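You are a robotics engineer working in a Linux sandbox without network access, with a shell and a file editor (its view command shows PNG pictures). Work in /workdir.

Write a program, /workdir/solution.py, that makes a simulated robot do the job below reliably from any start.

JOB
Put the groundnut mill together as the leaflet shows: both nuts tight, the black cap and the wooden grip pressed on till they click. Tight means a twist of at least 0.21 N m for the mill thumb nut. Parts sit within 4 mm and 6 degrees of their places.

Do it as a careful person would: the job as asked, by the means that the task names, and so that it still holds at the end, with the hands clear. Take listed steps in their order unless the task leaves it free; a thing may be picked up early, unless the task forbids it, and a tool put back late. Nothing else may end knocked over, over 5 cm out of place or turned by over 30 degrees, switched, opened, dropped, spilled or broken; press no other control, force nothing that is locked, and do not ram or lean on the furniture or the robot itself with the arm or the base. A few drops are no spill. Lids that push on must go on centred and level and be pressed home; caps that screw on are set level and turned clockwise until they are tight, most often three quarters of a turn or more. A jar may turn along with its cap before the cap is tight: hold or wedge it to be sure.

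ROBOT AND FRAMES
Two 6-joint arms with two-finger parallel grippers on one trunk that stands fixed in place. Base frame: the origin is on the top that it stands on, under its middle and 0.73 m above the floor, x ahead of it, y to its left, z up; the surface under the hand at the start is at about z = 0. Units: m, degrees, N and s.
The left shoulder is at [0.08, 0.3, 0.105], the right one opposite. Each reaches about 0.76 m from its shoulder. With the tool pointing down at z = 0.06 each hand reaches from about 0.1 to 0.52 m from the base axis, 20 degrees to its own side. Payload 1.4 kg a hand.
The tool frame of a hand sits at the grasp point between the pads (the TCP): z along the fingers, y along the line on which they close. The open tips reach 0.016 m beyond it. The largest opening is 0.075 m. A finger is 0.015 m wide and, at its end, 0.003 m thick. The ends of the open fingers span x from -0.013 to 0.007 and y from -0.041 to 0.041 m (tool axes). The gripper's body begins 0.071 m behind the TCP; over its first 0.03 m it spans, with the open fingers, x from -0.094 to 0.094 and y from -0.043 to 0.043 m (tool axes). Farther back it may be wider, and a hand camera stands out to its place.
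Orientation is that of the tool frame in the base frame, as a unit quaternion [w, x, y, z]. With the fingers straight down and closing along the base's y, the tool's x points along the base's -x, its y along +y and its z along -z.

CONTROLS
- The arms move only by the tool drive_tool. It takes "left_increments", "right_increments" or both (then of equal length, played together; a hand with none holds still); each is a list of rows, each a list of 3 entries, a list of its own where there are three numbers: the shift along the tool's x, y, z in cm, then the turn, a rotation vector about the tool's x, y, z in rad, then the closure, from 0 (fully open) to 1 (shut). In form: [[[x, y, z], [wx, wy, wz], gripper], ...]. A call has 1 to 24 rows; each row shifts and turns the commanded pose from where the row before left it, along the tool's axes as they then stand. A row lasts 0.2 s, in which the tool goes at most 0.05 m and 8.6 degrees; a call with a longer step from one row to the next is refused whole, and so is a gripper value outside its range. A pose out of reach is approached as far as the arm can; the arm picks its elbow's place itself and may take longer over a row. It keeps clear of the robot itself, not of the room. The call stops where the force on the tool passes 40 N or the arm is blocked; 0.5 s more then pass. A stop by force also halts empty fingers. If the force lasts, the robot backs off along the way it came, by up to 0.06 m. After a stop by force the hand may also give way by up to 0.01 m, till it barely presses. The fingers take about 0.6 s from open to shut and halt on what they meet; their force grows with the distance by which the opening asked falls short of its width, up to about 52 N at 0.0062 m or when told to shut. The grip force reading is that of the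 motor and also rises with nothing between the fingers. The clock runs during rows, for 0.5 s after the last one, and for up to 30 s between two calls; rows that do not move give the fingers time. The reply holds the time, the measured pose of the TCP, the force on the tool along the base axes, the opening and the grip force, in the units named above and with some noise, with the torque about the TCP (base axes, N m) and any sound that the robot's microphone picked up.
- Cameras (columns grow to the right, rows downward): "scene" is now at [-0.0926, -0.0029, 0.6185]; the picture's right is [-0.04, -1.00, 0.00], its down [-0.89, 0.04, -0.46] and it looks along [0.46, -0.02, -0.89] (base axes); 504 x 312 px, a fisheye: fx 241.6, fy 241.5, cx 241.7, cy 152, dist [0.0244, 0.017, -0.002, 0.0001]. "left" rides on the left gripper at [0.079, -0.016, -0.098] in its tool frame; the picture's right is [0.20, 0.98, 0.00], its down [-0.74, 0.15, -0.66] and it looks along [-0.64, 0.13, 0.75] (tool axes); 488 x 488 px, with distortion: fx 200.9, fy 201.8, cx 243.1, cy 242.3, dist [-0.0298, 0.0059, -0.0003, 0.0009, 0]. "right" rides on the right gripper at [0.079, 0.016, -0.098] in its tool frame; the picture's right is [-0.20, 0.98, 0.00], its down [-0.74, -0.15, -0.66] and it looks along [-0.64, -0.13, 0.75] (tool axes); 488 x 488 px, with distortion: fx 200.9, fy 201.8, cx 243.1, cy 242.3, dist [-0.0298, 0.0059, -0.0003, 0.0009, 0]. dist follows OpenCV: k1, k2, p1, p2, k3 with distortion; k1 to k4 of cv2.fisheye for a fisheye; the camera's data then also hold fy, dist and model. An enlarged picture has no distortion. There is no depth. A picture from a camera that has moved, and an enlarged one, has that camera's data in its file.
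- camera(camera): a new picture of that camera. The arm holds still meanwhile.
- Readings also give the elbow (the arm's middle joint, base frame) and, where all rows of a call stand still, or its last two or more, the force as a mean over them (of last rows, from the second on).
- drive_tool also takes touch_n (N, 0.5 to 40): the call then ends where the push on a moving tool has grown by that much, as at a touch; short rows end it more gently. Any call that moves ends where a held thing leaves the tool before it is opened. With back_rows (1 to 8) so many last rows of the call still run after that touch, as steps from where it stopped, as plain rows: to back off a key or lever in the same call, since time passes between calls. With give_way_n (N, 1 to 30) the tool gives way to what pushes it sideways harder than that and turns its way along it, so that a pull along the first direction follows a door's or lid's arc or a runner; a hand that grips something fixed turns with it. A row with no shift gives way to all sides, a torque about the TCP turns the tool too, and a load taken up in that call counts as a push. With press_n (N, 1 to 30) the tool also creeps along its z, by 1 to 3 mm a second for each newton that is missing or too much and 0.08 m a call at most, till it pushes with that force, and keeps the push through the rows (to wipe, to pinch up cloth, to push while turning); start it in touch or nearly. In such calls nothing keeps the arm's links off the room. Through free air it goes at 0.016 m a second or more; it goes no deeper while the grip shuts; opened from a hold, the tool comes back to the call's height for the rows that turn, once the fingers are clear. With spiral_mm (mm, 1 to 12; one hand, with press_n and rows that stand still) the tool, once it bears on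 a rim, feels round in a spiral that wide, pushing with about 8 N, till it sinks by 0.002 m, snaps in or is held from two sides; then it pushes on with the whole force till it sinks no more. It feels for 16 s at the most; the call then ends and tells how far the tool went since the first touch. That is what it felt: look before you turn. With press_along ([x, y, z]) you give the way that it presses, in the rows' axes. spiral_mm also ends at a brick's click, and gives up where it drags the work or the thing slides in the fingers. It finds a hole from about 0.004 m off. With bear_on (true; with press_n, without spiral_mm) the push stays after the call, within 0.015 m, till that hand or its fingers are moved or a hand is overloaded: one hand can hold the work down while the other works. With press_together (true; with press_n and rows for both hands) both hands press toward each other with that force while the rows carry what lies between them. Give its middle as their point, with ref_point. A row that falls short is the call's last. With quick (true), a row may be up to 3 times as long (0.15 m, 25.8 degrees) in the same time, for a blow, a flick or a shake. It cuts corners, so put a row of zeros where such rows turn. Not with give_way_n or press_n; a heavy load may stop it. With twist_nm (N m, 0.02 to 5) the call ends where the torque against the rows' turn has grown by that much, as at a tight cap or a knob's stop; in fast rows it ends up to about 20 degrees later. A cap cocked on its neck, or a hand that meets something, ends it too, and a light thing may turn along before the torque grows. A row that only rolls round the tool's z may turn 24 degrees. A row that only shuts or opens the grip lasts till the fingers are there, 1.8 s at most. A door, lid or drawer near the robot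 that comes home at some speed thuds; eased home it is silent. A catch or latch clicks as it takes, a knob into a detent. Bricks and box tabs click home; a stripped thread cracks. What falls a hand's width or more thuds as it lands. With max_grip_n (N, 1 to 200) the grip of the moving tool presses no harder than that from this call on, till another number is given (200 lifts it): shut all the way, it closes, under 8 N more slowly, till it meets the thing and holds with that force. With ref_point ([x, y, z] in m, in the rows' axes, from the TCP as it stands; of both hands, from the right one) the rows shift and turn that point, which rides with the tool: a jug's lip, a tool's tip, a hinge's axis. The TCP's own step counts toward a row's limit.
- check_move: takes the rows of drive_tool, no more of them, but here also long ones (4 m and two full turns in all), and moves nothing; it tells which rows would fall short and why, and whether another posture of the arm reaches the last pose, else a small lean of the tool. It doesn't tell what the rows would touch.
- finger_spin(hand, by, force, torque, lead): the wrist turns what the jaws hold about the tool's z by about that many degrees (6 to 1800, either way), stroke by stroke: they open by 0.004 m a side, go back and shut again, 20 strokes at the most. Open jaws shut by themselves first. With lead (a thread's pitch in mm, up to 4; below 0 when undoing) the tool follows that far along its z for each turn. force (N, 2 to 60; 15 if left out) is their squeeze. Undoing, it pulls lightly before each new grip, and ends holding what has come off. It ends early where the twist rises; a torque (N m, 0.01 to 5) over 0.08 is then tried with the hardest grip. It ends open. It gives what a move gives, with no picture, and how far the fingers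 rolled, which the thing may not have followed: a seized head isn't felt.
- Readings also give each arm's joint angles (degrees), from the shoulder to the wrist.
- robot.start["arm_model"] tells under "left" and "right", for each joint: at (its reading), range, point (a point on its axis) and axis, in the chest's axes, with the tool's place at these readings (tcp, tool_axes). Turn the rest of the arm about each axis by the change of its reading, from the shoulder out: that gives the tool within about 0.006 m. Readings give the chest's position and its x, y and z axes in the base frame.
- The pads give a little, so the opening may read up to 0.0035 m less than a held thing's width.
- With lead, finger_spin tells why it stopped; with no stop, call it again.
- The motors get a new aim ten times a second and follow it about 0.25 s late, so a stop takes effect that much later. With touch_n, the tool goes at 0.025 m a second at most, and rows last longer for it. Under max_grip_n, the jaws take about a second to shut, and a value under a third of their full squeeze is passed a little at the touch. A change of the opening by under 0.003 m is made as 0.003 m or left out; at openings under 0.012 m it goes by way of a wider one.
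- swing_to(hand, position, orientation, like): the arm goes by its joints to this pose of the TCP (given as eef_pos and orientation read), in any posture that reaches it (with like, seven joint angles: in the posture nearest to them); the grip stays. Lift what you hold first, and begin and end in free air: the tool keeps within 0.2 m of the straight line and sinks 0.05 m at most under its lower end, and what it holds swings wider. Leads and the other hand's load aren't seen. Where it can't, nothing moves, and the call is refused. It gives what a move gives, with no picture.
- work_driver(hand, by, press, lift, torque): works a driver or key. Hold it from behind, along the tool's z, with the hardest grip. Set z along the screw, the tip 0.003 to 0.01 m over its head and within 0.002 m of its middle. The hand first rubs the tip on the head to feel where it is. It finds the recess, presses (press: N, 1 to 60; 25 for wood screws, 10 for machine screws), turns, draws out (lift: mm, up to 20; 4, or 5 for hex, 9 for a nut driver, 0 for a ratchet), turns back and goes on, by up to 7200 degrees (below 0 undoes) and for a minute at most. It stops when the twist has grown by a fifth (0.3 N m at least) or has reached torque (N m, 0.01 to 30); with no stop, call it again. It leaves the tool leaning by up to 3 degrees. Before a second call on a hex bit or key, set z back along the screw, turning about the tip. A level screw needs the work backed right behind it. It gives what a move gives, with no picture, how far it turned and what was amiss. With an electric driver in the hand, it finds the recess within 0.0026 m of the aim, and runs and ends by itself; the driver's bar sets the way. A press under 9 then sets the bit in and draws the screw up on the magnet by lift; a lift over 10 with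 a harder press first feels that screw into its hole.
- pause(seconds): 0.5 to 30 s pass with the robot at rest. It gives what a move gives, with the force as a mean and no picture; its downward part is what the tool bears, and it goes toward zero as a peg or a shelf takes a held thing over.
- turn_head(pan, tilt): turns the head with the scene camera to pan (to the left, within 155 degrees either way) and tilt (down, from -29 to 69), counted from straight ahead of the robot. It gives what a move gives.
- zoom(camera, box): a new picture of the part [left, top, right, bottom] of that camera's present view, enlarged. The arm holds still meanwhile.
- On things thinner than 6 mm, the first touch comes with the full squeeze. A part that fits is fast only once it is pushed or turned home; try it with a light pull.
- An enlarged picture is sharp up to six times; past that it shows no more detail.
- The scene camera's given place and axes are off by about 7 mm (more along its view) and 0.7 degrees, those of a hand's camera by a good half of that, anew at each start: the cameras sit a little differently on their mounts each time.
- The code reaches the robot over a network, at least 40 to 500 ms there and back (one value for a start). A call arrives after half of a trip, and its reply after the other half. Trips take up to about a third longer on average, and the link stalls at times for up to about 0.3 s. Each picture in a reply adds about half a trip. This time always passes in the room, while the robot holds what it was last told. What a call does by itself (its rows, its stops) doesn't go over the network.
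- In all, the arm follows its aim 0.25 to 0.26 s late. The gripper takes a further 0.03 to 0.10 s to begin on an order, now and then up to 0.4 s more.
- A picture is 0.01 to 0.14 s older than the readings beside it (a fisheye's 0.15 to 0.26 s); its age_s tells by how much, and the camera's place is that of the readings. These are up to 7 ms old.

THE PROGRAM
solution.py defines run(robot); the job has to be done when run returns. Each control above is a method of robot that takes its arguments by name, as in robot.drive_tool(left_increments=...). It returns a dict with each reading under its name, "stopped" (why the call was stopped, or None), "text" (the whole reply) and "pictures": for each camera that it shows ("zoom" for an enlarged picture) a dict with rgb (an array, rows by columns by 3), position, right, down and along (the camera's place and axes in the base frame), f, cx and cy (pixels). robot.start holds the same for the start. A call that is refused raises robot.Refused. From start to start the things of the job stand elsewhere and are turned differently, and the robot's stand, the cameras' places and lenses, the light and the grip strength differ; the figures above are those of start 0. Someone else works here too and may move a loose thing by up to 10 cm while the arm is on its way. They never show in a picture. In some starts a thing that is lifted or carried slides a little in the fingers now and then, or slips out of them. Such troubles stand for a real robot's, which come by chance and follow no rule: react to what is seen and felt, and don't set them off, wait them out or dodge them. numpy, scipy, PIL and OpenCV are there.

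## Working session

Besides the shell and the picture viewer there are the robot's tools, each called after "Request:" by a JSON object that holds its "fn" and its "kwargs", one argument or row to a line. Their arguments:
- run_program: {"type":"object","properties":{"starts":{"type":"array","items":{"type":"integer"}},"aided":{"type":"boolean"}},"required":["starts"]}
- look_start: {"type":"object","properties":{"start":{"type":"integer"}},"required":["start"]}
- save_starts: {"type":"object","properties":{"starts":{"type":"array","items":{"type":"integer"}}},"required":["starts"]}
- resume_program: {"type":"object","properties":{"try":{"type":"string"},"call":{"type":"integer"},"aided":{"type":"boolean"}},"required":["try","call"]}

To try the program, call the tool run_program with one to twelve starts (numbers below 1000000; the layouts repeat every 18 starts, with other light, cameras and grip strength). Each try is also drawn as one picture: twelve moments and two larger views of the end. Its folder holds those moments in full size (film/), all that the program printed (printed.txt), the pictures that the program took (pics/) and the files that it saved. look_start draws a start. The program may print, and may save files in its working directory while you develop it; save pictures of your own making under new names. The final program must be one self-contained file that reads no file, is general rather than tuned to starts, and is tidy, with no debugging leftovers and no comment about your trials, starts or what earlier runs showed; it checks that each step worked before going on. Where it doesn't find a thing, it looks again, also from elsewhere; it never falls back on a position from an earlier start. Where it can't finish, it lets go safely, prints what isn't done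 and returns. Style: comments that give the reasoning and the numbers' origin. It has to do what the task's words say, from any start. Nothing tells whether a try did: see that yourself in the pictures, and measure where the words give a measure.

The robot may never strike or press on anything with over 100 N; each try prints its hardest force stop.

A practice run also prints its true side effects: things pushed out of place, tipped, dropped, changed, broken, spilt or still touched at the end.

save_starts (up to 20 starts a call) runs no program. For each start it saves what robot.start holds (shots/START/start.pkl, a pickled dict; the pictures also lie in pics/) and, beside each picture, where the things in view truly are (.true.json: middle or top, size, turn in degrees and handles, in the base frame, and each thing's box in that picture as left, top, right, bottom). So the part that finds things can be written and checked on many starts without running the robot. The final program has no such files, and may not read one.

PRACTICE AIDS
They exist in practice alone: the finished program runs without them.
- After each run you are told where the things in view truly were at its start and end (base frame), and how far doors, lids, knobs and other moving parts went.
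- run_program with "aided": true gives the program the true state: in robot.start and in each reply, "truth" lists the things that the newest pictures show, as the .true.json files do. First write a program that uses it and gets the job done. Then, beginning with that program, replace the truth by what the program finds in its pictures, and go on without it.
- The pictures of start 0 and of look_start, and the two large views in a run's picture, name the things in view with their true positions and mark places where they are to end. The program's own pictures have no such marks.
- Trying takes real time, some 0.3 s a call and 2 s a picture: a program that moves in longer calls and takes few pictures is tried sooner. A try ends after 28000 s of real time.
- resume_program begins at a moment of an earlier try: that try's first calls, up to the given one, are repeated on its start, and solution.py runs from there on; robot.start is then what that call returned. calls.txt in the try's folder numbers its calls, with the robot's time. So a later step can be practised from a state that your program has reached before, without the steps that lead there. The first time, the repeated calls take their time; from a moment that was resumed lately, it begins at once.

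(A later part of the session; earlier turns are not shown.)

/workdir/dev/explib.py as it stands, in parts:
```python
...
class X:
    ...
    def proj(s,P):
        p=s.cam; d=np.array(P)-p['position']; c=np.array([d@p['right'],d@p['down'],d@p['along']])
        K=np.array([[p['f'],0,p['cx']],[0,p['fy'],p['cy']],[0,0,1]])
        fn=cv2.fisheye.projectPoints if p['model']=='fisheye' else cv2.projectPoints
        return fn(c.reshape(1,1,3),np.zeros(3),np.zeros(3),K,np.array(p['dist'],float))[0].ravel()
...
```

Request:
{"fn": "run_program", "kwargs": {
  "starts": [0],
  "aided": true
}}

```text
start 0: the program ran to its end; ended at 46 s after 74 calls; force stops 0; side effects: none; picture: runs/005_start0/film.png
truly, at the start (base frame, m): paste bowl middle [0.405, 0.283, 0.017], turned -98.0 degrees; mill spindle middle [0.418, -0.19, 0.1], turned -92.0 degrees; lower burr middle [0.153, -0.037, 0.008], turned 146.0 degrees; upper burr middle [0.243, -0.178, 0.011], turned -37.0 degrees; feed worm middle [0.384, -0.265, 0.017], turned 147.0 degrees; mill hopper middle [0.219, 0.271, 0.026], turned -176.0 degrees; bridge bar middle [0.127, 0.089, 0.007], turned 143.0 degrees; spacer collar middle [0.243, -0.285, 0.015], turned 36.0 degrees; mill crank middle [0.477, 0.083, 0.021], turned 99.0 degrees; mill thumb nut middle [0.346, -0.145, 0.01], turned -18.0 degrees; mill thumb nut middle [0.45, -0.318, 0.01], turned 32.0 degrees; spindle cap middle [0.256, -0.098, 0.01], turned -14.0 degrees; crank grip middle [0.603, -0.266, 0.014], turned -25.0 degrees; little burner cap middle [0.425, -0.385, 0.008], turned -90.0 degrees; spindle holder middle [0.418, -0.19, 0.023], turned -92.0 degrees; burner crown middle [0.425, -0.48, 0.011], turned -90.0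 degrees
truly, at the end (base frame, m): paste bowl middle [0.405, 0.283, 0.017], turned -98.0 degrees; mill spindle middle [0.418, -0.19, 0.1], turned -92.0 degrees; lower burr middle [0.153, -0.037, 0.008], turned 146.0 degrees; upper burr middle [0.243, -0.178, 0.011], turned -37.0 degrees; mill hopper middle [0.219, 0.271, 0.026], turned -176.0 degrees; bridge bar middle [0.127, 0.089, 0.007], turned 143.0 degrees; spacer collar middle [0.243, -0.285, 0.015], turned 36.0 degrees; mill crank middle [0.477, 0.083, 0.021], turned 99.0 degrees; mill thumb nut middle [0.346, -0.145, 0.01], turned -18.0 degrees; spindle cap middle [0.242, -0.01, 0.01], turned -16.0 degrees; crank grip middle [0.603, -0.266, 0.014], turned -25.0 degrees; mill stand middle [0.355, 0.02, 0.089], turned -90.0 degrees; spindle holder middle [0.418, -0.19, 0.023], turned -92.0 degrees; square pan support middle [0.27, -0.435, 0.023], turned -90.0 degrees; leaflet middle [0.634, 0.094, 0.133], turned -88.0 degrees
.3] []
go left [0.33 0.13 0.22] err [6.2 0.3 3.6] [-0.3 -1.4  1.5] None [-3.0, 1.8, -4.0] []
go left [0.33 0.13 0.22] err [1.2 0.5 0.4] [ 0.1 -0.   0.1] None [-0.5, -1.2, 1.0] []
go left [0.27 0.1  0.13] err [-9.3  4.3 -1.6] [ 1.4  2.2 -2. ] None [1.8, -1.9, 1.1] []
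go left [0.27 0.1  0.13] err [ 0.9 -0.2 -0.6] [-0.5 -0.7  0.3] None [1.9, -2.4, 2.5] []
go left [0.27 0.1  0.22] err [ 5.1 -5.4  2. ] [-1.9 -1.9  0.2] None [-1.7, 3.9, -3.7] []
go left [0.27 0.1  0.22] err [-0.5  2.7 -0.9] [0.5 0.4 0.5] None [-3.3, 3.2, -4.1] []
go left [0.4  0.2  0.22] err [-4.   4.4 -2.5] [1.3 1.  1.7] None [-4.6, 0.0, -3.4] []
go left [0.4  0.2  0.22] err [-1.4 -0.9  0.4] [ 0.   0.5 -0.5] None [-6.2, 0.5, -4.3] []
go left [0.48 0.2  0.1 ] err [ 0.  -6.   3.6] [-1.  -0.  -0.7] None [-7.5, 0.9, -3.2] []
go left [0.48 0.2  0.1 ] err [ 0.9 -1.  -0.5] [-0.  -0.1 -0.1] None [1.5, -0.6, 2.0] []
go left [0.3  0.3  0.12] err [ 7.8 -0.4 -1.6] [ 0.2 -1.1 -1.1] None [2.8, -0.1, 1.2] []
go left [0.3  0.3  0.12] err [0.  1.3 0.1] [0.1 0.1 0.1] None [4.1, 0.0, 2.9] []
go left [0.26 0.3  0.1 ] err [-2.1 -0.5  0.9] [-0.1  0.   2.1] None [4.4, 0.2, 0.6] []
go left [0.26 0.3  0.1 ] err [-2.4 -0.5 -0.4] [-0.   0.6 -0.4] None [-2.8, 0.2, -1.3] []
go right [ 0.36 -0.28  0.2 ] err [-3.7 -1.  -2. ] [-0.3  1.1 -1.3] None [2.9, 1.3, 3.7] []
go right [ 0.36 -0.28  0.2 ] err [0.4 0.  0.6] [ 0.3 -0.2  0.4] None [1.2, 1.6, 0.9] []
go right [ 0.4  -0.29  0.06] err [1.2 3.1 3.4] [ 0.4 -0.1  2.3] None [-4.1, -0.3, -1.4] []
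go right [ 0.4  -0.29  0.06] err [2.9 0.2 0.9] [ 0.1 -0.5 -0.6] None [0.0, -0.4, 2.8] []
go right [ 0.58 -0.28  0.06] err [ 4.7 -3.8  2. ] [-0.2 -1.3 -0.9] None [-11.4, -0.3, -2.6] []
go right [ 0.58 -0.28  0.06] err [ 0.  -2.4 -0.1] [-0.1  0.2 -0.6] None [-2.7, -0.4, 1.3] []
go right [ 0.4  -0.29  0.1 ] err [-0.7  0.5 -1. ] [-0.4  0.4  0.1] None [5.5, 0.1, 1.4] []
go right [ 0.4  -0.29  0.1 ] err [-1.5  0.2 -1.2] [-0.1  0.5 -0. ] None [3.9, 0.2, 0.4] []
go right [ 0.25 -0.22  0.06] err [-2.7 -2.8  1.6] [ 0.1  0.3 -0.3] None [2.5, 0.8, 0.9] []
go right [ 0.25 -0.22  0.06] err [-1.9  0.1 -0.5] [-0.   0.3  0.5] None [-3.8, -2.9, -2.0] []
go right [ 0.25 -0.11  0.05] err [-0.8  0.5  0.7] [ 0. -0.  1.] None [-2.7, -3.2, -0.4] []
go right [ 0.25 -0.11  0.05] err [2.2 0.9 0.8] [ 0.4 -0.5 -0.1] None [0.4, 1.5, 1.5] []
go right [ 0.16 -0.05  0.05] err [ 1.4  2.7 -1.7] [0.1 0.1 0.2] None [-2.2, -4.7, -2.1] []
go right [ 0.16 -0.05  0.05] err [0.9 2.3 0.2] [ 0.3 -0.1  0. ] None [2.1, 3.9, -0.8] []
```

```bash
cd /workdir; cp runs/005_start0/log.pkl dev/log005.pkl; cat > dev/mont.py <<'EOF'
import cv2,numpy as np
def mont(ims,cols,size,path,labels=None):
    out=[]
    for i,im in enumerate(ims):
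        im=np.asarray(im); h,w=im.shape[:2]; k=size/max(h,w)
        t=np.zeros((size,size,3),np.uint8); r=cv2.resize(im,(int(w*k),int(h*k)),interpolation=cv2.INTER_AREA if k<1 else cv2.INTER_CUBIC); t[:r.shape[0],:r.shape[1]]=r
        if labels: cv2.putText(t,str(labels[i]),(3,14),0,0.45,(255,255,0),1)
        out.append(t)
    while len(out)%cols: out.append(np.zeros((size,size,3),np.uint8))
    cv2.imwrite(path,np.vstack([np.hstack(out[i:i+cols]) for i in range(0,len(out),cols)])[...,::-1])
EOF
cd dev; python3 - <<'EOF'
import pickle
from mont import *
L=pickle.load(open('log005.pkl','rb'))
print([(i,l[0]) for i,l in enumerate(L)])
ids=[0,2,3,6,14,16]
mont([L[i][2]['rgb'] for i in ids],3,488,'../pics/a.png',[f'{i} {L[i][0]}' for i in ids])
ids=[i for i,l in enumerate(L) if l[0] in('stud','boss','crank','spindletop','worm','nut','grip','upper','collar','lower','hopper') and i>12]+[13]
mont([L[i][2]['rgb'] for i in ids],4,400,'../pics/b.png',[f'{i} {L[i][0]}' for i in ids])
EOF
```

```text
[(0, 'open'), (1, 'open'), (2, 'half'), (3, 'shut'), (4, 's'), (5, 'stand'), (6, 'hand'), (7, 'handL'), (8, 'hopper'), (9, 'bowl'), (10, 'bridge'), (11, 'spindle'), (12, 'v0'), (13, 'bowl'), (14, 'v1'), (15, 'stand'), (16, 'v2'), (17, 'stand'), (18, 'stud'), (19, 'boss'), (20, 'v3'), (21, 'crank'), (22, 'v4'), (23, 'v5'), (24, 'hopper'), (25, 'r0'), (26, 'spindletop'), (27, 'spindle'), (28, 'r1'), (29, 'worm'), (30, 'nut'), (31, 'r2'), (32, 'grip'), (33, 'r3'), (34, 'upper'), (35, 'collar'), (36, 'r4'), (37, 'cap'), (38, 'r5'), (39, 'lower')]
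```

View /workdir/pics/a.png

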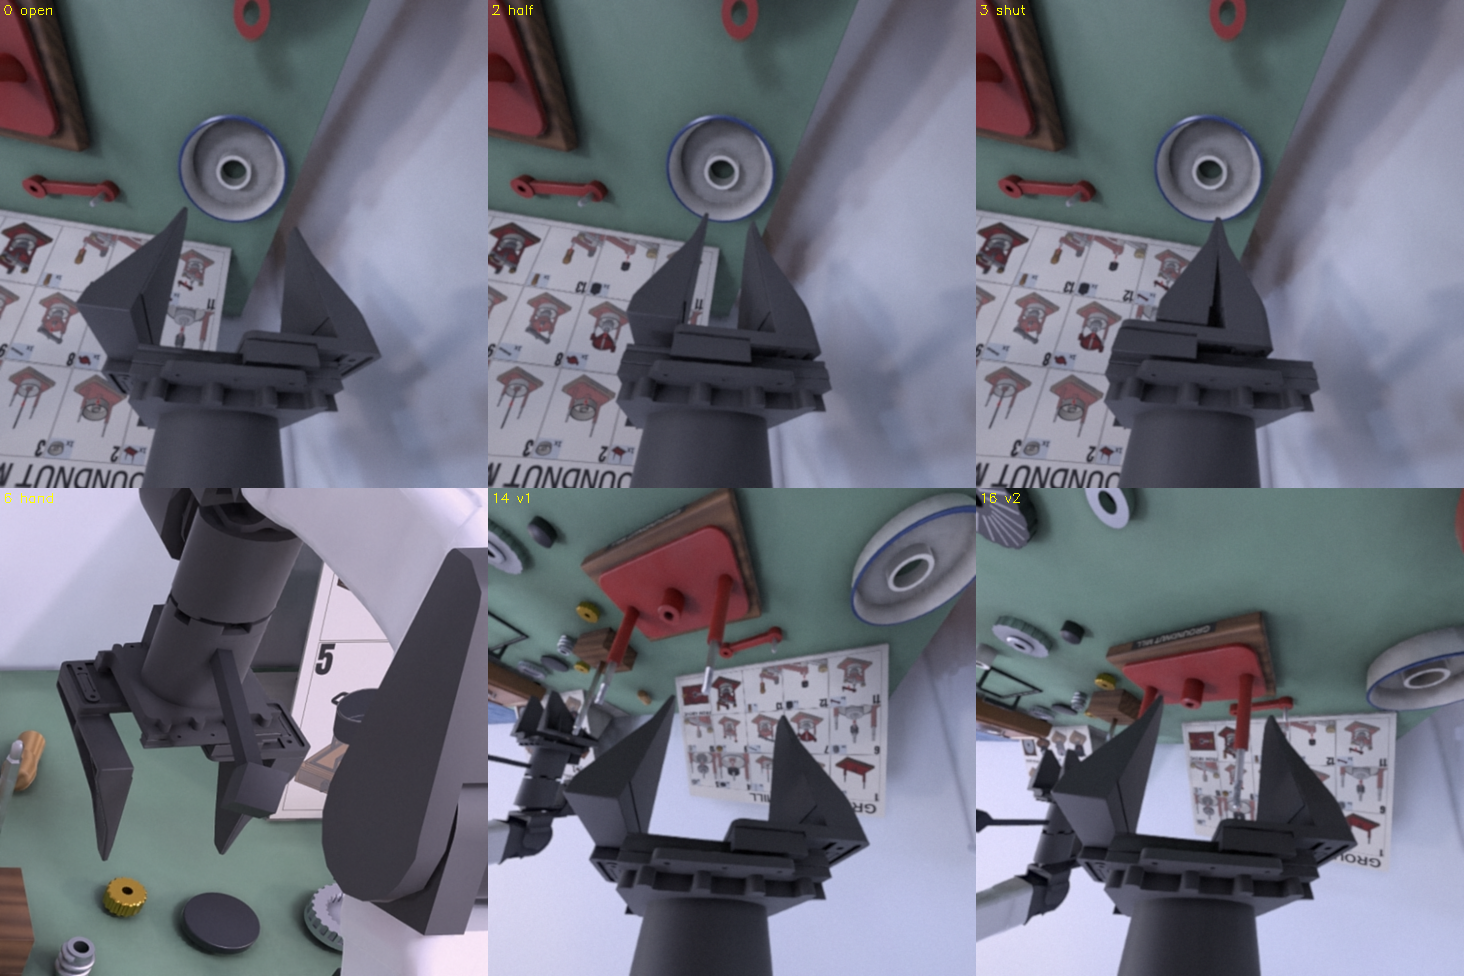

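View /workdir/pics/b.png

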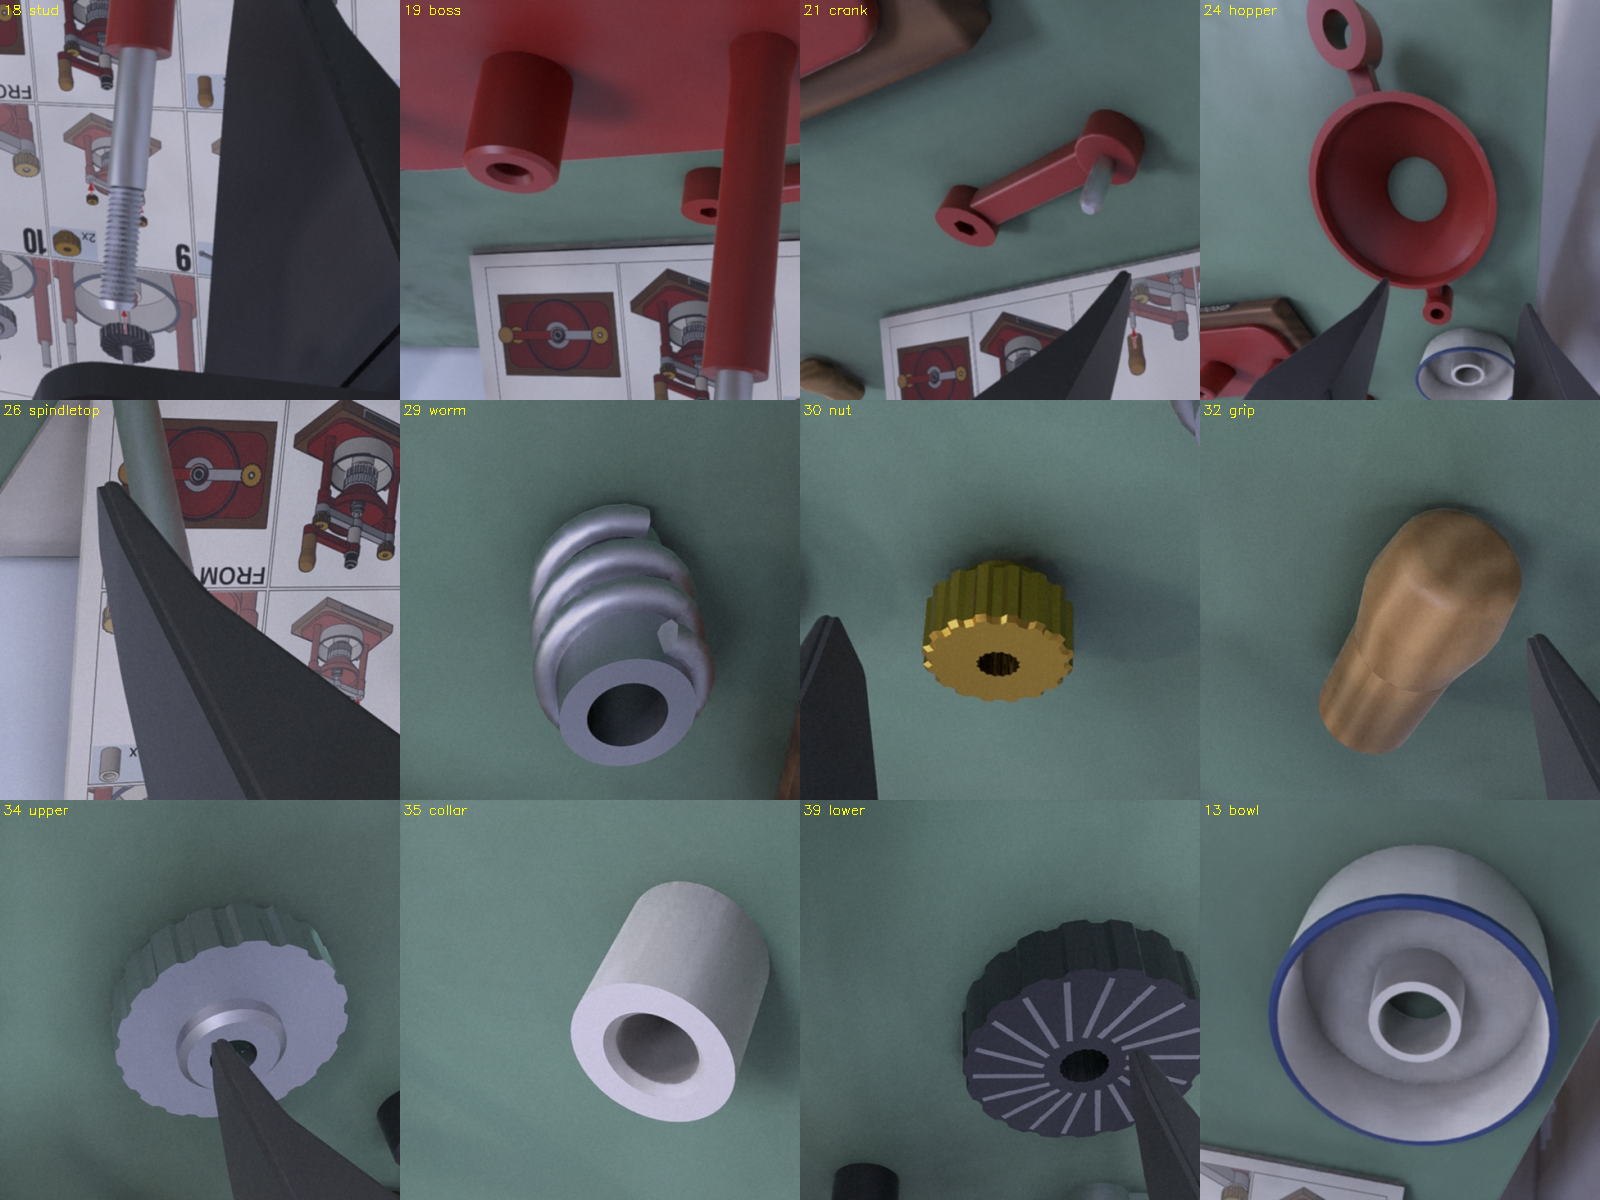

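```bash
cd /workdir/dev; cat > p1_geom.py <<'EOF'
import numpy as np
import cv2
from scipy.spatial.transform import Rotation

# ----------------------------------------------------------------------------
# Poses are 4 x 4 matrices. Lengths are metres; MM and DEG make numbers legible.
# ----------------------------------------------------------------------------
MM, DEG = 1e-3, np.pi / 180
UP = np.array([0.0, 0.0, 1.0])


def unit(v):
    v = np.asarray(v, float)
    return v / np.maximum(np.linalg.norm(v, axis=-1, keepdims=True), 1e-12)


def length(v):
    return float(np.linalg.norm(v))


def wrap(angle, period=2 * np.pi):
    return (angle + period / 2) % period - period / 2


def turn(vector):
    return cv2.Rodrigues(np.asarray(vector, float))[0]


def turn_of(matrix):
    return Rotation.from_matrix(matrix[:3, :3]).as_rotvec()


def pose(place=(0, 0, 0), axes=None):
    T = np.eye(4)
    T[:3, 3] = place
    if axes is not None:
        T[:3, :3] = axes
    return T


def upright(place, yaw=0.0):
    return pose(place, turn(UP * yaw))


def inverse(T):
    return pose(-T[:3, :3].T @ T[:3, 3], T[:3, :3].T)


def carry(T, points):
    return np.asarray(points, float) @ T[:3, :3].T + T[:3, 3]


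def shifted(T, by):
    return pose(T[:3, 3] + by, T[:3, :3])


def turned_about(T, vector, point):
    R = turn(vector)
    return pose(R @ (T[:3, 3] - point) + point, R @ T[:3, :3])


def yaw_of(T):
    return float(np.arctan2(T[1, 0], T[0, 0]))


def angle_between(a, b):
    return float(np.arctan2(length(np.cross(a, b)), np.dot(a, b)))


def swing(a, b):
    """The shortest turn that takes direction a to direction b."""
    return unit(np.cross(a, b)) * angle_between(a, b)


def blend(A, B, share):
    return pose(A[:3, 3] + share * (B[:3, 3] - A[:3, 3]),
                A[:3, :3] @ turn(share * turn_of(inverse(A) @ B)))


# ----------------------------------------------------------------------------
# Solids. Each gives its edges as seen from an eye, and what a ray meets first.
# ----------------------------------------------------------------------------
def line_points(a, b, step):
    n = max(int(round(length(b - a) / step)), 1)
    share = (np.arange(n)[:, None] + 0.5) / n
    return a + share * (b - a), np.tile(unit(b - a), (n, 1))


class Lathe:
    """A turned solid. The profile lists (radius, height) in mm; a third entry
    of 0 marks a rounded corner, which shows no edge of its own."""

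    def __init__(self, profile, at=(0, 0), colour=None, outline=True):
        self.r = np.array([p[0] for p in profile]) * MM
        self.z = np.array([p[1] for p in profile]) * MM
        self.sharp = [len(p) < 3 or p[2] for p in profile]
        self.at = np.array([at[0], at[1], 0]) * MM
        self.colour, self.outline = colour, outline

    def hull(self):
        a = np.arange(12) * np.pi / 6
        return np.vstack([np.c_[r * np.cos(a), r * np.sin(a), 0 * a + z]
                          for r, z in zip(self.r, self.z)]) + self.at

    def edges(self, eye, step):
        found = []
        for r, z, sharp in zip(self.r, self.z, self.sharp):
            if sharp and r > 0:
                n = max(int(2 * np.pi * r / step), 12)
                a = (np.arange(n) + 0.5) * 2 * np.pi / n
                found.append((np.c_[r * np.cos(a), r * np.sin(a), 0 * a + z] + self.at,
                              np.c_[-np.sin(a), np.cos(a), 0 * a]))
        e = eye - self.at
        for r0, z0, r1, z1 in zip(self.r, self.z, self.r[1:], self.z[1:]):
            if z1 <= z0 or not self.outline:
                continue  # flats and bores have no outline
            # A cone's outline is where its tangent plane holds the eye.
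            c = (r0 + (r1 - r0) * (e[2] - z0) / (z1 - z0)) / max(np.hypot(e[0], e[1]), 1e-9)
            if abs(c) < 1:
                for a in np.arctan2(e[1], e[0]) + np.array([-1, 1]) * np.arccos(c):
                    out = np.array([np.cos(a), np.sin(a), 0])
                    found.append(line_points(self.at + r0 * out + z0 * UP,
                                             self.at + r1 * out + z1 * UP, step))
        return found

    def hit(self, origin, rays):
        """Distance along each unit ray to the surface (inf for a miss)."""
        o = origin - self.at
        best = np.full(len(rays), np.inf)
        dz, flat = rays[:, 2], rays[:, 0] ** 2 + rays[:, 1] ** 2
        across, start = rays[:, :2] @ o[:2], o[0] ** 2 + o[1] ** 2
        with np.errstate(all="ignore"):
            for r0, z0, r1, z1 in zip(self.r, self.z, self.r[1:], self.z[1:]):
                if z0 == z1:
                    t = (z0 - o[2]) / dz
                    rr = start + 2 * t * across + t * t * flat
                    ok = (t > 0) & (rr >= min(r0, r1) ** 2) & (rr <= max(r0, r1) ** 2)
                    best = np.where(ok & (t < best), t, best)
                    continue
                k = (r1 - r0) / (z1 - z0)
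                m = r0 + k * (o[2] - z0)
                a, b = flat - (k * dz) ** 2, across - m * k * dz
                root = np.sqrt(b * b - a * (start - m * m))
                for t in ((-b - root) / a, (-b + root) / a):
                    z = o[2] + t * dz
                    ok = (t > 0) & (z >= min(z0, z1)) & (z <= max(z0, z1))
                    best = np.where(ok & (t < best), t, best)
        return best


class Block:
    """A convex solid between two polygons with corresponding corners (mm)."""

    def __init__(self, bottom, top, colour=None, posts=True, drawn=True):
        self.bottom, self.top = np.array(bottom, float) * MM, np.array(top, float) * MM
        self.colour, self.posts, self.drawn = colour, posts, drawn
        b, t, n = self.bottom, self.top, len(bottom)
        faces = [b[:3], t[:3]] + [(b[i], b[(i + 1) % n], t[i]) for i in range(n)]
        normals = unit([np.cross(f[1] - f[0], f[2] - f[0]) for f in faces])
        inward = np.array([f[0] for f in faces]) - self.hull().mean(0)
        self.normals = normals * np.sign(np.sum(normals * inward, 1))[:, None]
        self.limits = (self.hull() @ self.normals.T).max(0)

    def hull(self):
        return np.vstack([self.bottom, self.top])

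    def edges(self, eye, step):
        if not self.drawn:
            return []
        b, t, n = self.bottom, self.top, len(self.top)
        lines = [(ring[i], ring[(i + 1) % n]) for ring in (b, t) for i in range(n)]
        if self.posts:
            lines += list(zip(b, t))
        return [line_points(p, q, step) for p, q in lines]

    def hit(self, origin, rays):
        speed = rays @ self.normals.T
        with np.errstate(all="ignore"):
            t = (self.limits - self.normals @ origin) / speed
        enter = np.where(speed < 0, t, -np.inf).max(1)
        leave = np.where(speed > 0, t, np.inf).min(1)
        return np.where((enter < leave) & (enter > 0), enter, np.inf)


def prism(outline, z0, z1, colour=None, **how):
    return Block([(x, y, z0) for x, y in outline], [(x, y, z1) for x, y in outline], colour, **how)


def box(x0, x1, y0, y1, z0, z1, colour=None, **how):
    return prism([(x0, y0), (x1, y0), (x1, y1), (x0, y1)], z0, z1, colour, **how)


def rounded(half_x, half_y, radius):
    return [(sx * (half_x - radius) + radius * np.cos(a), sy * (half_y - radius) + radius * np.sin(a))
            for k, (sx, sy) in enumerate([(1, 1), (-1, 1), (-1, -1), (1, -1)])
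            for a in (k + np.linspace(0, 1, 4)) * np.pi / 2]


def hexagon(flats, at=(0, 0)):
    a = np.arange(6) * np.pi / 3
    return np.c_[np.cos(a), np.sin(a)] * flats / np.sqrt(3) + at


def first_hit(scene, eye, rays):
    """Distance along rays to a scene, which is a list of (solids, pose)."""
    best = np.full(len(rays), np.inf)
    for solids, T in scene:
        origin, local = carry(inverse(T), eye), rays @ T[:3, :3]
        for solid in solids:
            best = np.minimum(best, solid.hit(origin, local))
    return best


def hull_of(solids):
    return np.vstack([solid.hull() for solid in solids])
EOF
cat > p2_vision.py <<'EOF'


# ----------------------------------------------------------------------------
# Pictures, and fitting a model's edges to them.
# ----------------------------------------------------------------------------
class View:
    """A picture with its camera. eye is the camera's pose (right, down, along)."""

    def __init__(self, picture, eye=None):
        self.rgb = np.asarray(picture["rgb"])
        self.height, self.width = self.rgb.shape[:2]
        self.focal = np.array([picture["f"], picture.get("fy", picture["f"])], float)
        self.centre = np.array([picture["cx"], picture["cy"]], float)
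        self.model, self.dist = picture.get("model"), picture.get("dist")
        axes = np.array([picture["right"], picture["down"], picture["along"]], float).T
        u, _, vt = np.linalg.svd(axes)
        self.eye = pose(picture["position"], u @ vt) if eye is None else eye
        # Logarithms make an edge as strong in shade as in bright light.
        self.log = cv2.GaussianBlur(np.log(self.rgb.astype(np.float32) + 12), (0, 0), 0.8)

    def project(self, points):
        c = carry(inverse(self.eye), np.atleast_2d(points))
        xy = c[:, :2] / np.maximum(c[:, 2:], 1e-4)
        rr = np.sum(xy * xy, 1, keepdims=True)
        if self.model == "fisheye":
            a = np.arctan(np.sqrt(rr))
            xy = unit(xy) * a * (1 + sum(k * a ** (2 * i + 2) for i, k in enumerate(self.dist)))
        elif self.model:
            k1, k2, p1, p2 = self.dist[:4]
            x, y, rr = xy[:, :1], xy[:, 1:], np.minimum(rr, 4.0)
            xy = xy * (1 + k1 * rr + k2 * rr * rr) + np.hstack(
                [2 * p1 * x * y + p2 * (rr + 2 * x * x), p1 * (rr + 2 * y * y) + 2 * p2 * x * y])
        return xy * self.focal + self.centre

    def inside(self, pixels, margin=0):
        return np.all((pixels >= margin) & (pixels <= np.array([self.width, self.height]) - 1 - margin), 1)

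    def sample(self, image, pixels):
        pixels = np.asarray(pixels, np.float32)
        return cv2.remap(image, pixels[..., 0], pixels[..., 1], cv2.INTER_LINEAR,
                         borderMode=cv2.BORDER_REPLICATE)


def visible_edges(view, solids, T, others, spacing=5.0):
    """Points on the edges that the view shows of a model at T, with their
    directions, about `spacing` pixels apart."""
    eye = view.eye[:3, 3]
    local_eye = carry(inverse(T), eye)
    found = []
    for solid in solids:
        step = spacing * length(solid.hull().mean(0) - local_eye) / view.focal[0]
        found += solid.edges(local_eye, step)
    points = carry(T, np.vstack([p for p, _ in found]))
    along = np.vstack([d for _, d in found]) @ T[:3, :3].T
    keep = view.inside(view.project(points), 3) & ((points - eye) @ view.eye[:3, 2] > 0.02)
    points, along = points[keep], along[keep]
    far = np.linalg.norm(points - eye, axis=1)
    keep = first_hit([(solids, T)] + list(others), eye, unit(points - eye)) > far - 0.7 * MM
    return points[keep], along[keep]


def edge_normals(view, points, along):
    pixels = view.project(points)
    tangent = unit(view.project(points + 0.2 * MM * along) - pixels)
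    return pixels, tangent, np.c_[-tangent[:, 1], tangent[:, 0]]


def edge_profiles(view, pixels, tangent, normal, reach):
    """How much like an edge (0 to 1) the picture is at each whole pixel up to
    `reach` along each normal, and that edge's offset to a fraction of a pixel."""
    offsets = np.arange(-reach - 2, reach + 3, dtype=float)
    line = pixels[:, None] + offsets[None, :, None] * normal[:, None]
    strips = [view.sample(view.log, line + s * tangent[:, None]) for s in (-1.5, 0, 1.5)]
    mean = sum(strips) / 3
    across = np.linalg.norm(mean[:, 2:] - mean[:, :-2], axis=2) / 2
    lengthwise = np.linalg.norm(strips[2] - strips[0], axis=2)[:, 2:-2] / 3
    left, mid, right = across[:, :-2], across[:, 1:-1], across[:, 2:]
    peak = (mid > left) & (mid >= right)
    fine = offsets[2:-2] + np.where(peak, (right - left) / (2 * (2 * mid - left - right) + 1e-9), 0)
    # Sensor grain gives slopes of about 0.015 a pixel; clear edges 0.05 and more.
    strength = mid ** 2 / (mid ** 2 + 0.04 ** 2 + (2 * lengthwise) ** 2)
    return np.where(peak, strength, 0), fine


def fit(views, solids, T, others=(), spread=(5 * MM, 3 * DEG), prior=None, reach=4 * MM):
    """Moves the model from T until its edges lie on the pictures' edges.

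    Each edge point is drawn to the picture's edges within a window that
    narrows from `reach` to about a pixel. `spread` is how far the model may
    plausibly be from `prior`: shift and turn, each one number or one for each
    axis of the frame. Returns the pose, the share of the edges that the
    pictures bear out, and the covariance (shift, turn) about the model's middle."""
    prior = T if prior is None else prior
    hull = hull_of(solids)
    middle = (hull.min(0) + hull.max(0)) / 2
    stiffness = np.diag(1 / np.r_[np.ones(3) * spread[0], np.ones(3) * spread[1]] ** 2)
    support, H = 0.0, stiffness
    for stage in range(7):
        gathered = []
        centre = carry(T, middle)
        for view in views:
            points, along = visible_edges(view, solids, T, others)
            if len(points) < 5:
                continue
            pixels, tangent, normal = edge_normals(view, points, along)
            scale = view.focal[0] / length(points.mean(0) - view.eye[:3, 3])
            window = max(reach * scale * 0.55 ** stage if stage < 5 else 0, 1.2)
            strength, offset = edge_profiles(view, pixels, tangent, normal, int(min(2 * window + 2, 60)))
            slope = np.stack([np.sum((view.project(points + 1e-4 * e) - pixels) * normal, 1) / 1e-4
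                              for e in np.eye(3)], 1)
            gathered.append((np.hstack([slope, np.cross(points - centre, slope)]), strength, offset, window))
        if not gathered:
            return T, 0.0, np.linalg.inv(stiffness)
        away = np.r_[centre - carry(prior, middle), turn_of(T @ inverse(prior))]
        step = np.zeros(6)
        for _ in range(5):
            H, g, borne = stiffness.copy(), -stiffness @ (away + step), []
            for J, strength, offset, window in gathered:
                miss = offset - (J @ step)[:, None]
                pull = strength * np.exp(-0.5 * (miss / window) ** 2)
                total = pull.sum(1) + 0.15  # the 0.15 stands for "no edge here"
                # Neighbouring points err alike, so each counts as 2 px off at best.
                weight = pull.sum(1) / total / (4 + window ** 2)
                H += J.T @ (J * weight[:, None])
                g += J.T @ ((pull * miss).sum(1) / total / (4 + window ** 2))
                borne.append(pull.max(1))
            step += np.linalg.solve(H, g)
        support = float(np.concatenate(borne).mean())
        T = shifted(turned_about(T, step[3:], centre), step[:3])
    return T, support, np.linalg.inv(H)
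EOF
cat > models0.py <<'EOF'
from p1_geom import *
D=dict(bz=18,px=90,py=55,pr=14,pz=26,boss_r=13,boss_z=58,boss_h=5.5,boss_c=7,post_r=8,post_z=115,st_r=5,st_z=150,th_r=4,tip_z=178,sp=72,foot_r=9.5,foot_z=36)
def stand(D):
    g=lambda k:D[k]
    s=[box(-100,100,-65,65,0,g('bz')),prism(rounded(g('px'),g('py'),g('pr')),g('bz'),g('pz'),posts=False),
       Lathe([(g('boss_r'),g('pz')),(g('boss_r'),g('boss_z')-1,0),(g('boss_r')-1,g('boss_z')),(g('boss_c'),g('boss_z')),(g('boss_h'),g('boss_z')-1.5),(g('boss_h'),30,0)])]
    for x in (-1,1):
        s.append(Lathe([(g('foot_r'),g('pz')),(g('post_r'),g('foot_z'),0),(g('post_r'),g('post_z')),(g('st_r'),g('post_z')),(g('st_r'),g('st_z')),(g('th_r'),g('st_z'),0),(g('th_r'),g('tip_z')-2,0),(g('th_r')-1.5,g('tip_z')),(0,g('tip_z'))],at=(x*g('sp'),0)))
    return s
EOF
cat > dbg.py <<'EOF'
import pickle
exec(open('/workdir/dev/p1_geom.py').read()); exec(open('/workdir/dev/p2_vision.py').read())
from mont import mont
def draw(view,scene,others=(),k=1,cols=((0,255,0),(255,255,0),(0,255,255),(255,0,255))):
    im=cv2.resize(view.rgb,None,fx=k,fy=k,interpolation=cv2.INTER_CUBIC)
    for i,(s,T) in enumerate(scene):
        p,a=visible_edges(view,s,T,[x for j,x in enumerate(scene) if j!=i]+list(others))
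        if len(p)==0: continue
        for u in view.project(p): cv2.circle(im,tuple(np.round((u+0.5)*k*16-8).astype(int)),10,cols[i%len(cols)],-1,cv2.LINE_AA,4)
    return im
EOF
cat > t1.py <<'EOF'
exec(open('dbg.py').read())
import models0 as M
L=pickle.load(open('log005.pkl','rb'))
T=upright([0.355,0.02,0],-90*DEG); s=M.stand(M.D)
ims=[]
for i in (5,15,17):
    v=View(L[i][2]); ims.append(draw(v,[(s,T)]))
for i in (5,15,17):
    v=View(L[i][2]); T1,sup,C=fit([v],s,T,spread=(0.02,0.1),reach=0.012); print(sup,(T1[:3,3]-T[:3,3])*1000,turn_of(T1@inverse(T))/DEG); ims.append(draw(v,[(s,T1)]))
mont(ims,3,500,'../pics/a.png')
EOF
time python3 t1.py
```

```text
0.5082278428201097 [-0.27173685  1.09186481  2.63959587] [-0.66481752  2.41690922  0.41903267]
0.5295005813675585 [10.86858407  0.09062845 -1.60280982] [ 0.97652552 -0.07572534  0.44050527]
0.4807731060942376 [11.21915839 -0.48500542  4.33950881] [0.84414722 1.63664189 0.87869971]
real	0m1.124s
user	0m0.781s
sys	0m0.214s
```

View /workdir/pics/a.png

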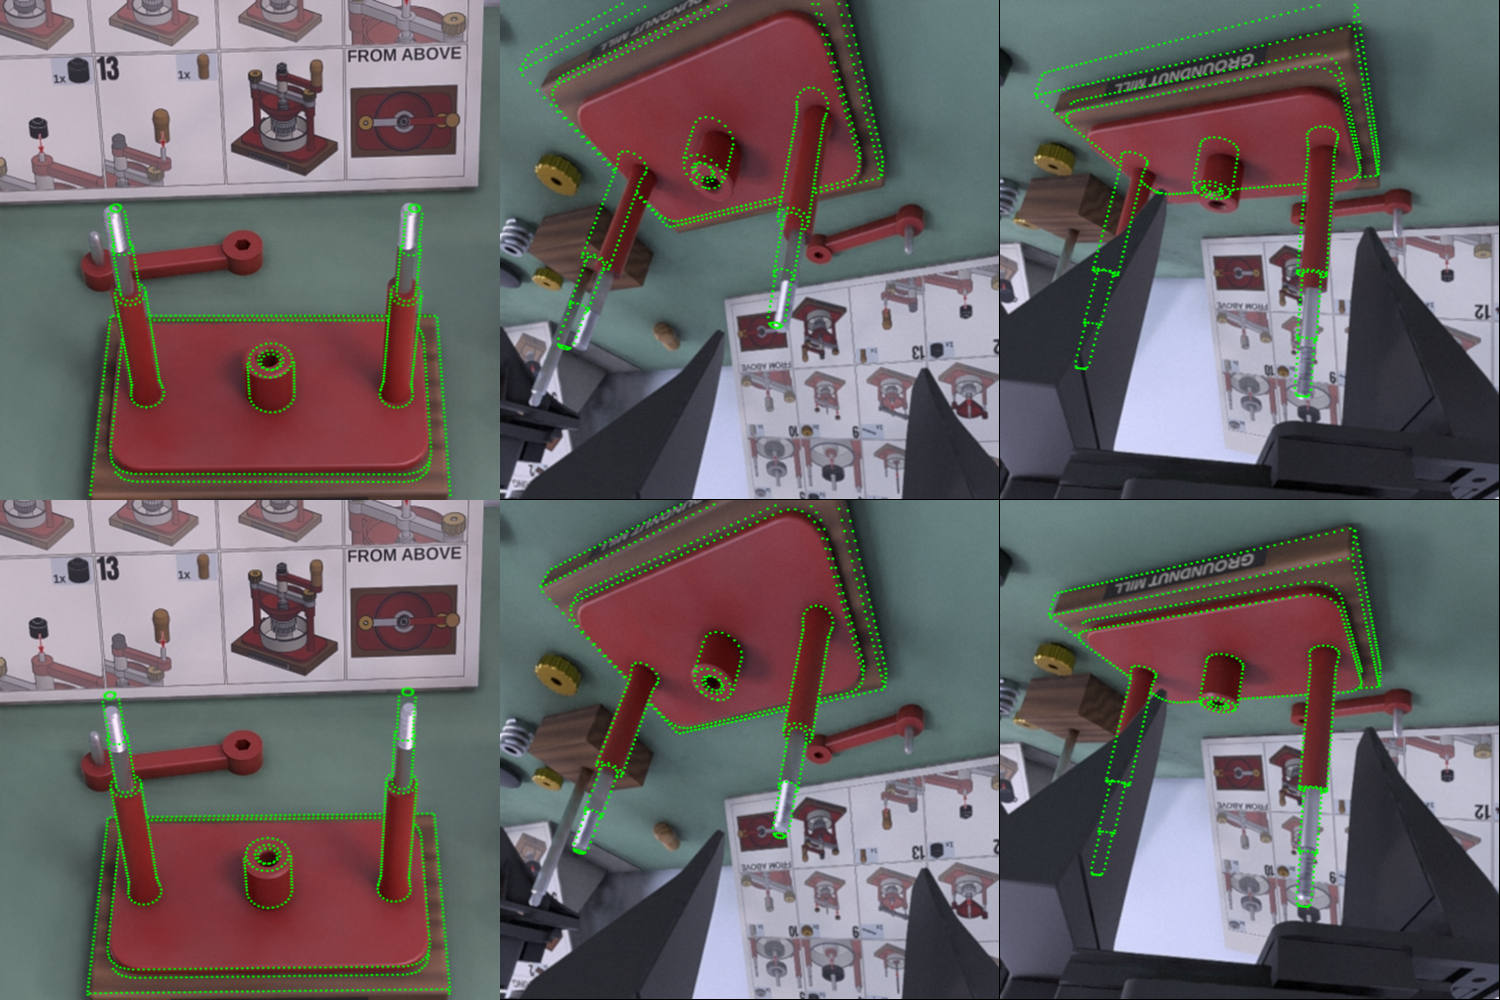

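```bash
cd /workdir/dev; cat > pfit.py <<'EOF'
exec(open('/workdir/dev/dbg.py').read())
def alledges(solids,eye,steps):
    f=[]
    for s,st in zip(solids,steps): f+=s.edges(eye,st)
    return np.vstack([p for p,_ in f]),np.vstack([d for _,d in f])
def pfit(groups,build,D,keys,wins=(6,4,3,2,1.5,1.2,1.2,1.2),sig=3.0,spread=(0.02,0.1)):
    """groups: list of [views,T,others]"""
    D=dict(D); D0=dict(D); nk=len(keys); ng=len(groups); T0=[g[1].copy() for g in groups]
    for w in wins:
        solids=build(D); rows=[]
        for gi,(views,T,others) in enumerate(groups):
            for v in views:
                eye=v.eye[:3,3]; le=carry(inverse(T),eye)
                steps=[4*length(s.hull().mean(0)-le)/v.focal[0] for s in solids]
                P,A=alledges(solids,le,steps); Pw=carry(T,P); Aw=A@T[:3,:3].T
                keep=v.inside(v.project(Pw),3)&(first_hit([(solids,T)]+others,eye,unit(Pw-eye))>np.linalg.norm(Pw-eye,axis=1)-0.7*MM)
                if keep.sum()<5: continue
                px,tg,nm=edge_normals(v,Pw[keep],Aw[keep]); S,O=edge_profiles(v,px,tg,nm,int(2*w+2))
                sl=np.stack([np.sum((v.project(Pw[keep]+1e-4*e)-px)*nm,1)/1e-4 for e in np.eye(3)],1)
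                J=np.zeros((keep.sum(),nk+6*ng)); J[:,nk+6*gi:nk+6*gi+6]=np.hstack([sl,np.cross(Pw[keep]-T[:3,3],sl)])
                for ki,k in enumerate(keys):
                    for e in (1e-3,-1e-3):
                        P2,_=alledges(build({**D,k:D[k]+e}),le,steps)
                        if len(P2)==len(P): J[:,ki]=np.sum(((P2-P)[keep]@T[:3,:3].T)/e*sl,1); break
                rows.append((J,S,O))
        st=np.diag(1/np.r_[[sig]*nk,([spread[0]]*3+[spread[1]]*3)*ng]**2)
        away=np.r_[[D[k]-D0[k] for k in keys],np.concatenate([np.r_[g[1][:3,3]-t[:3,3],turn_of(g[1]@inverse(t))] for g,t in zip(groups,T0)])]
        x=np.zeros(nk+6*ng)
        for _ in range(6):
            H=st.copy(); g=-st@(away+x); sup=[]
            for J,S,O in rows:
                m=O-(J@x)[:,None]; p=S*np.exp(-.5*(m/w)**2); t=p.sum(1)+.15
                H+=J.T@(J*(p.sum(1)/t/(4+w*w))[:,None]); g+=J.T@((p*m).sum(1)/t/(4+w*w)); sup.append(p.max(1).mean())
            x+=np.linalg.solve(H,g)
        for ki,k in enumerate(keys): D[k]+=x[ki]
        for gi,g in enumerate(groups):
            d=x[nk+6*gi:nk+6*gi+6]; g[1]=shifted(turned_about(g[1],d[3:],g[1][:3,3]),d[:3])
    C=np.sqrt(np.diag(np.linalg.inv(H)))
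    print(' '.join(f'{k}={D[k]:.2f}({C[i]:.2f})' for i,k in enumerate(keys)), 'support',np.round(sup,2))
    return D
EOF
cat > t2.py <<'EOF'
exec(open('pfit.py').read())
import models0 as M
L=pickle.load(open('log005.pkl','rb'))
T=upright([0.355,0.02,0],-90*DEG); D=dict(M.D); D.update(pz=22,bz=16,post_z=118,px=91,py=55); s=M.stand(D)
V=lambda i:View(L[i][2])
G=[[[V(5)],T,[]],[[V(15)],fit([V(15)],s,T,spread=(0.02,0.1),reach=0.012)[0],[]],[[V(17),V(18),V(19)],fit([V(17)],s,T,spread=(0.02,0.1),reach=0.012)[0],[]]]
L3='/workdir/runs/003_start0/pics/010_zoom'
import json
p=json.load(open(L3+'.json')); p['rgb']=cv2.imread(L3+'.png')[...,::-1].copy(); G.append([[View(p)],T,[]])
keys=[k for k in D if k not in('foot_z',)]
D=pfit(G,M.stand,D,keys,wins=(8,6,6,4,4,3,3,2,1.5,1.2,1.2,1.2))
for g in G: print((g[1][:3,3]-T[:3,3])*1000,turn_of(g[1]@inverse(T))/DEG)
mont([draw(v,[(M.stand(D),g[1])]) for g in G for v in g[0]],3,500,'../pics/a.png')
EOF
time python3 t2.py
```

```text
bz=17.29(0.24) px=90.18(0.13) py=51.76(0.09) pr=18.23(0.46) pz=26.31(0.24) boss_r=13.72(0.05) boss_z=58.83(0.26) boss_h=4.76(0.17) boss_c=6.87(0.12) post_r=7.77(0.03) post_z=117.15(0.31) st_r=4.17(0.04) st_z=149.51(0.34) th_r=0.15(0.08) tip_z=180.74(0.48) sp=72.24(0.07) foot_r=9.11(0.09) support [0.69 0.65 0.48 0.49 0.76 0.7 ]
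[0.40137823 1.14461557 0.61307358] [-0.48528738  0.2344088   0.40701222]
[11.15540812 -0.24648523 -2.22576023] [ 0.77018454 -0.6242355   0.56810666]
[12.17892883 -0.348231    3.28696345] [ 0.33009154 -0.39939202  1.04617743]
[ 1.56272758  2.72305803 -0.82758578] [-0.3860982   0.18439068  0.52471282]
real	0m4.674s
user	0m5.948s
sys	0m0.115s
```

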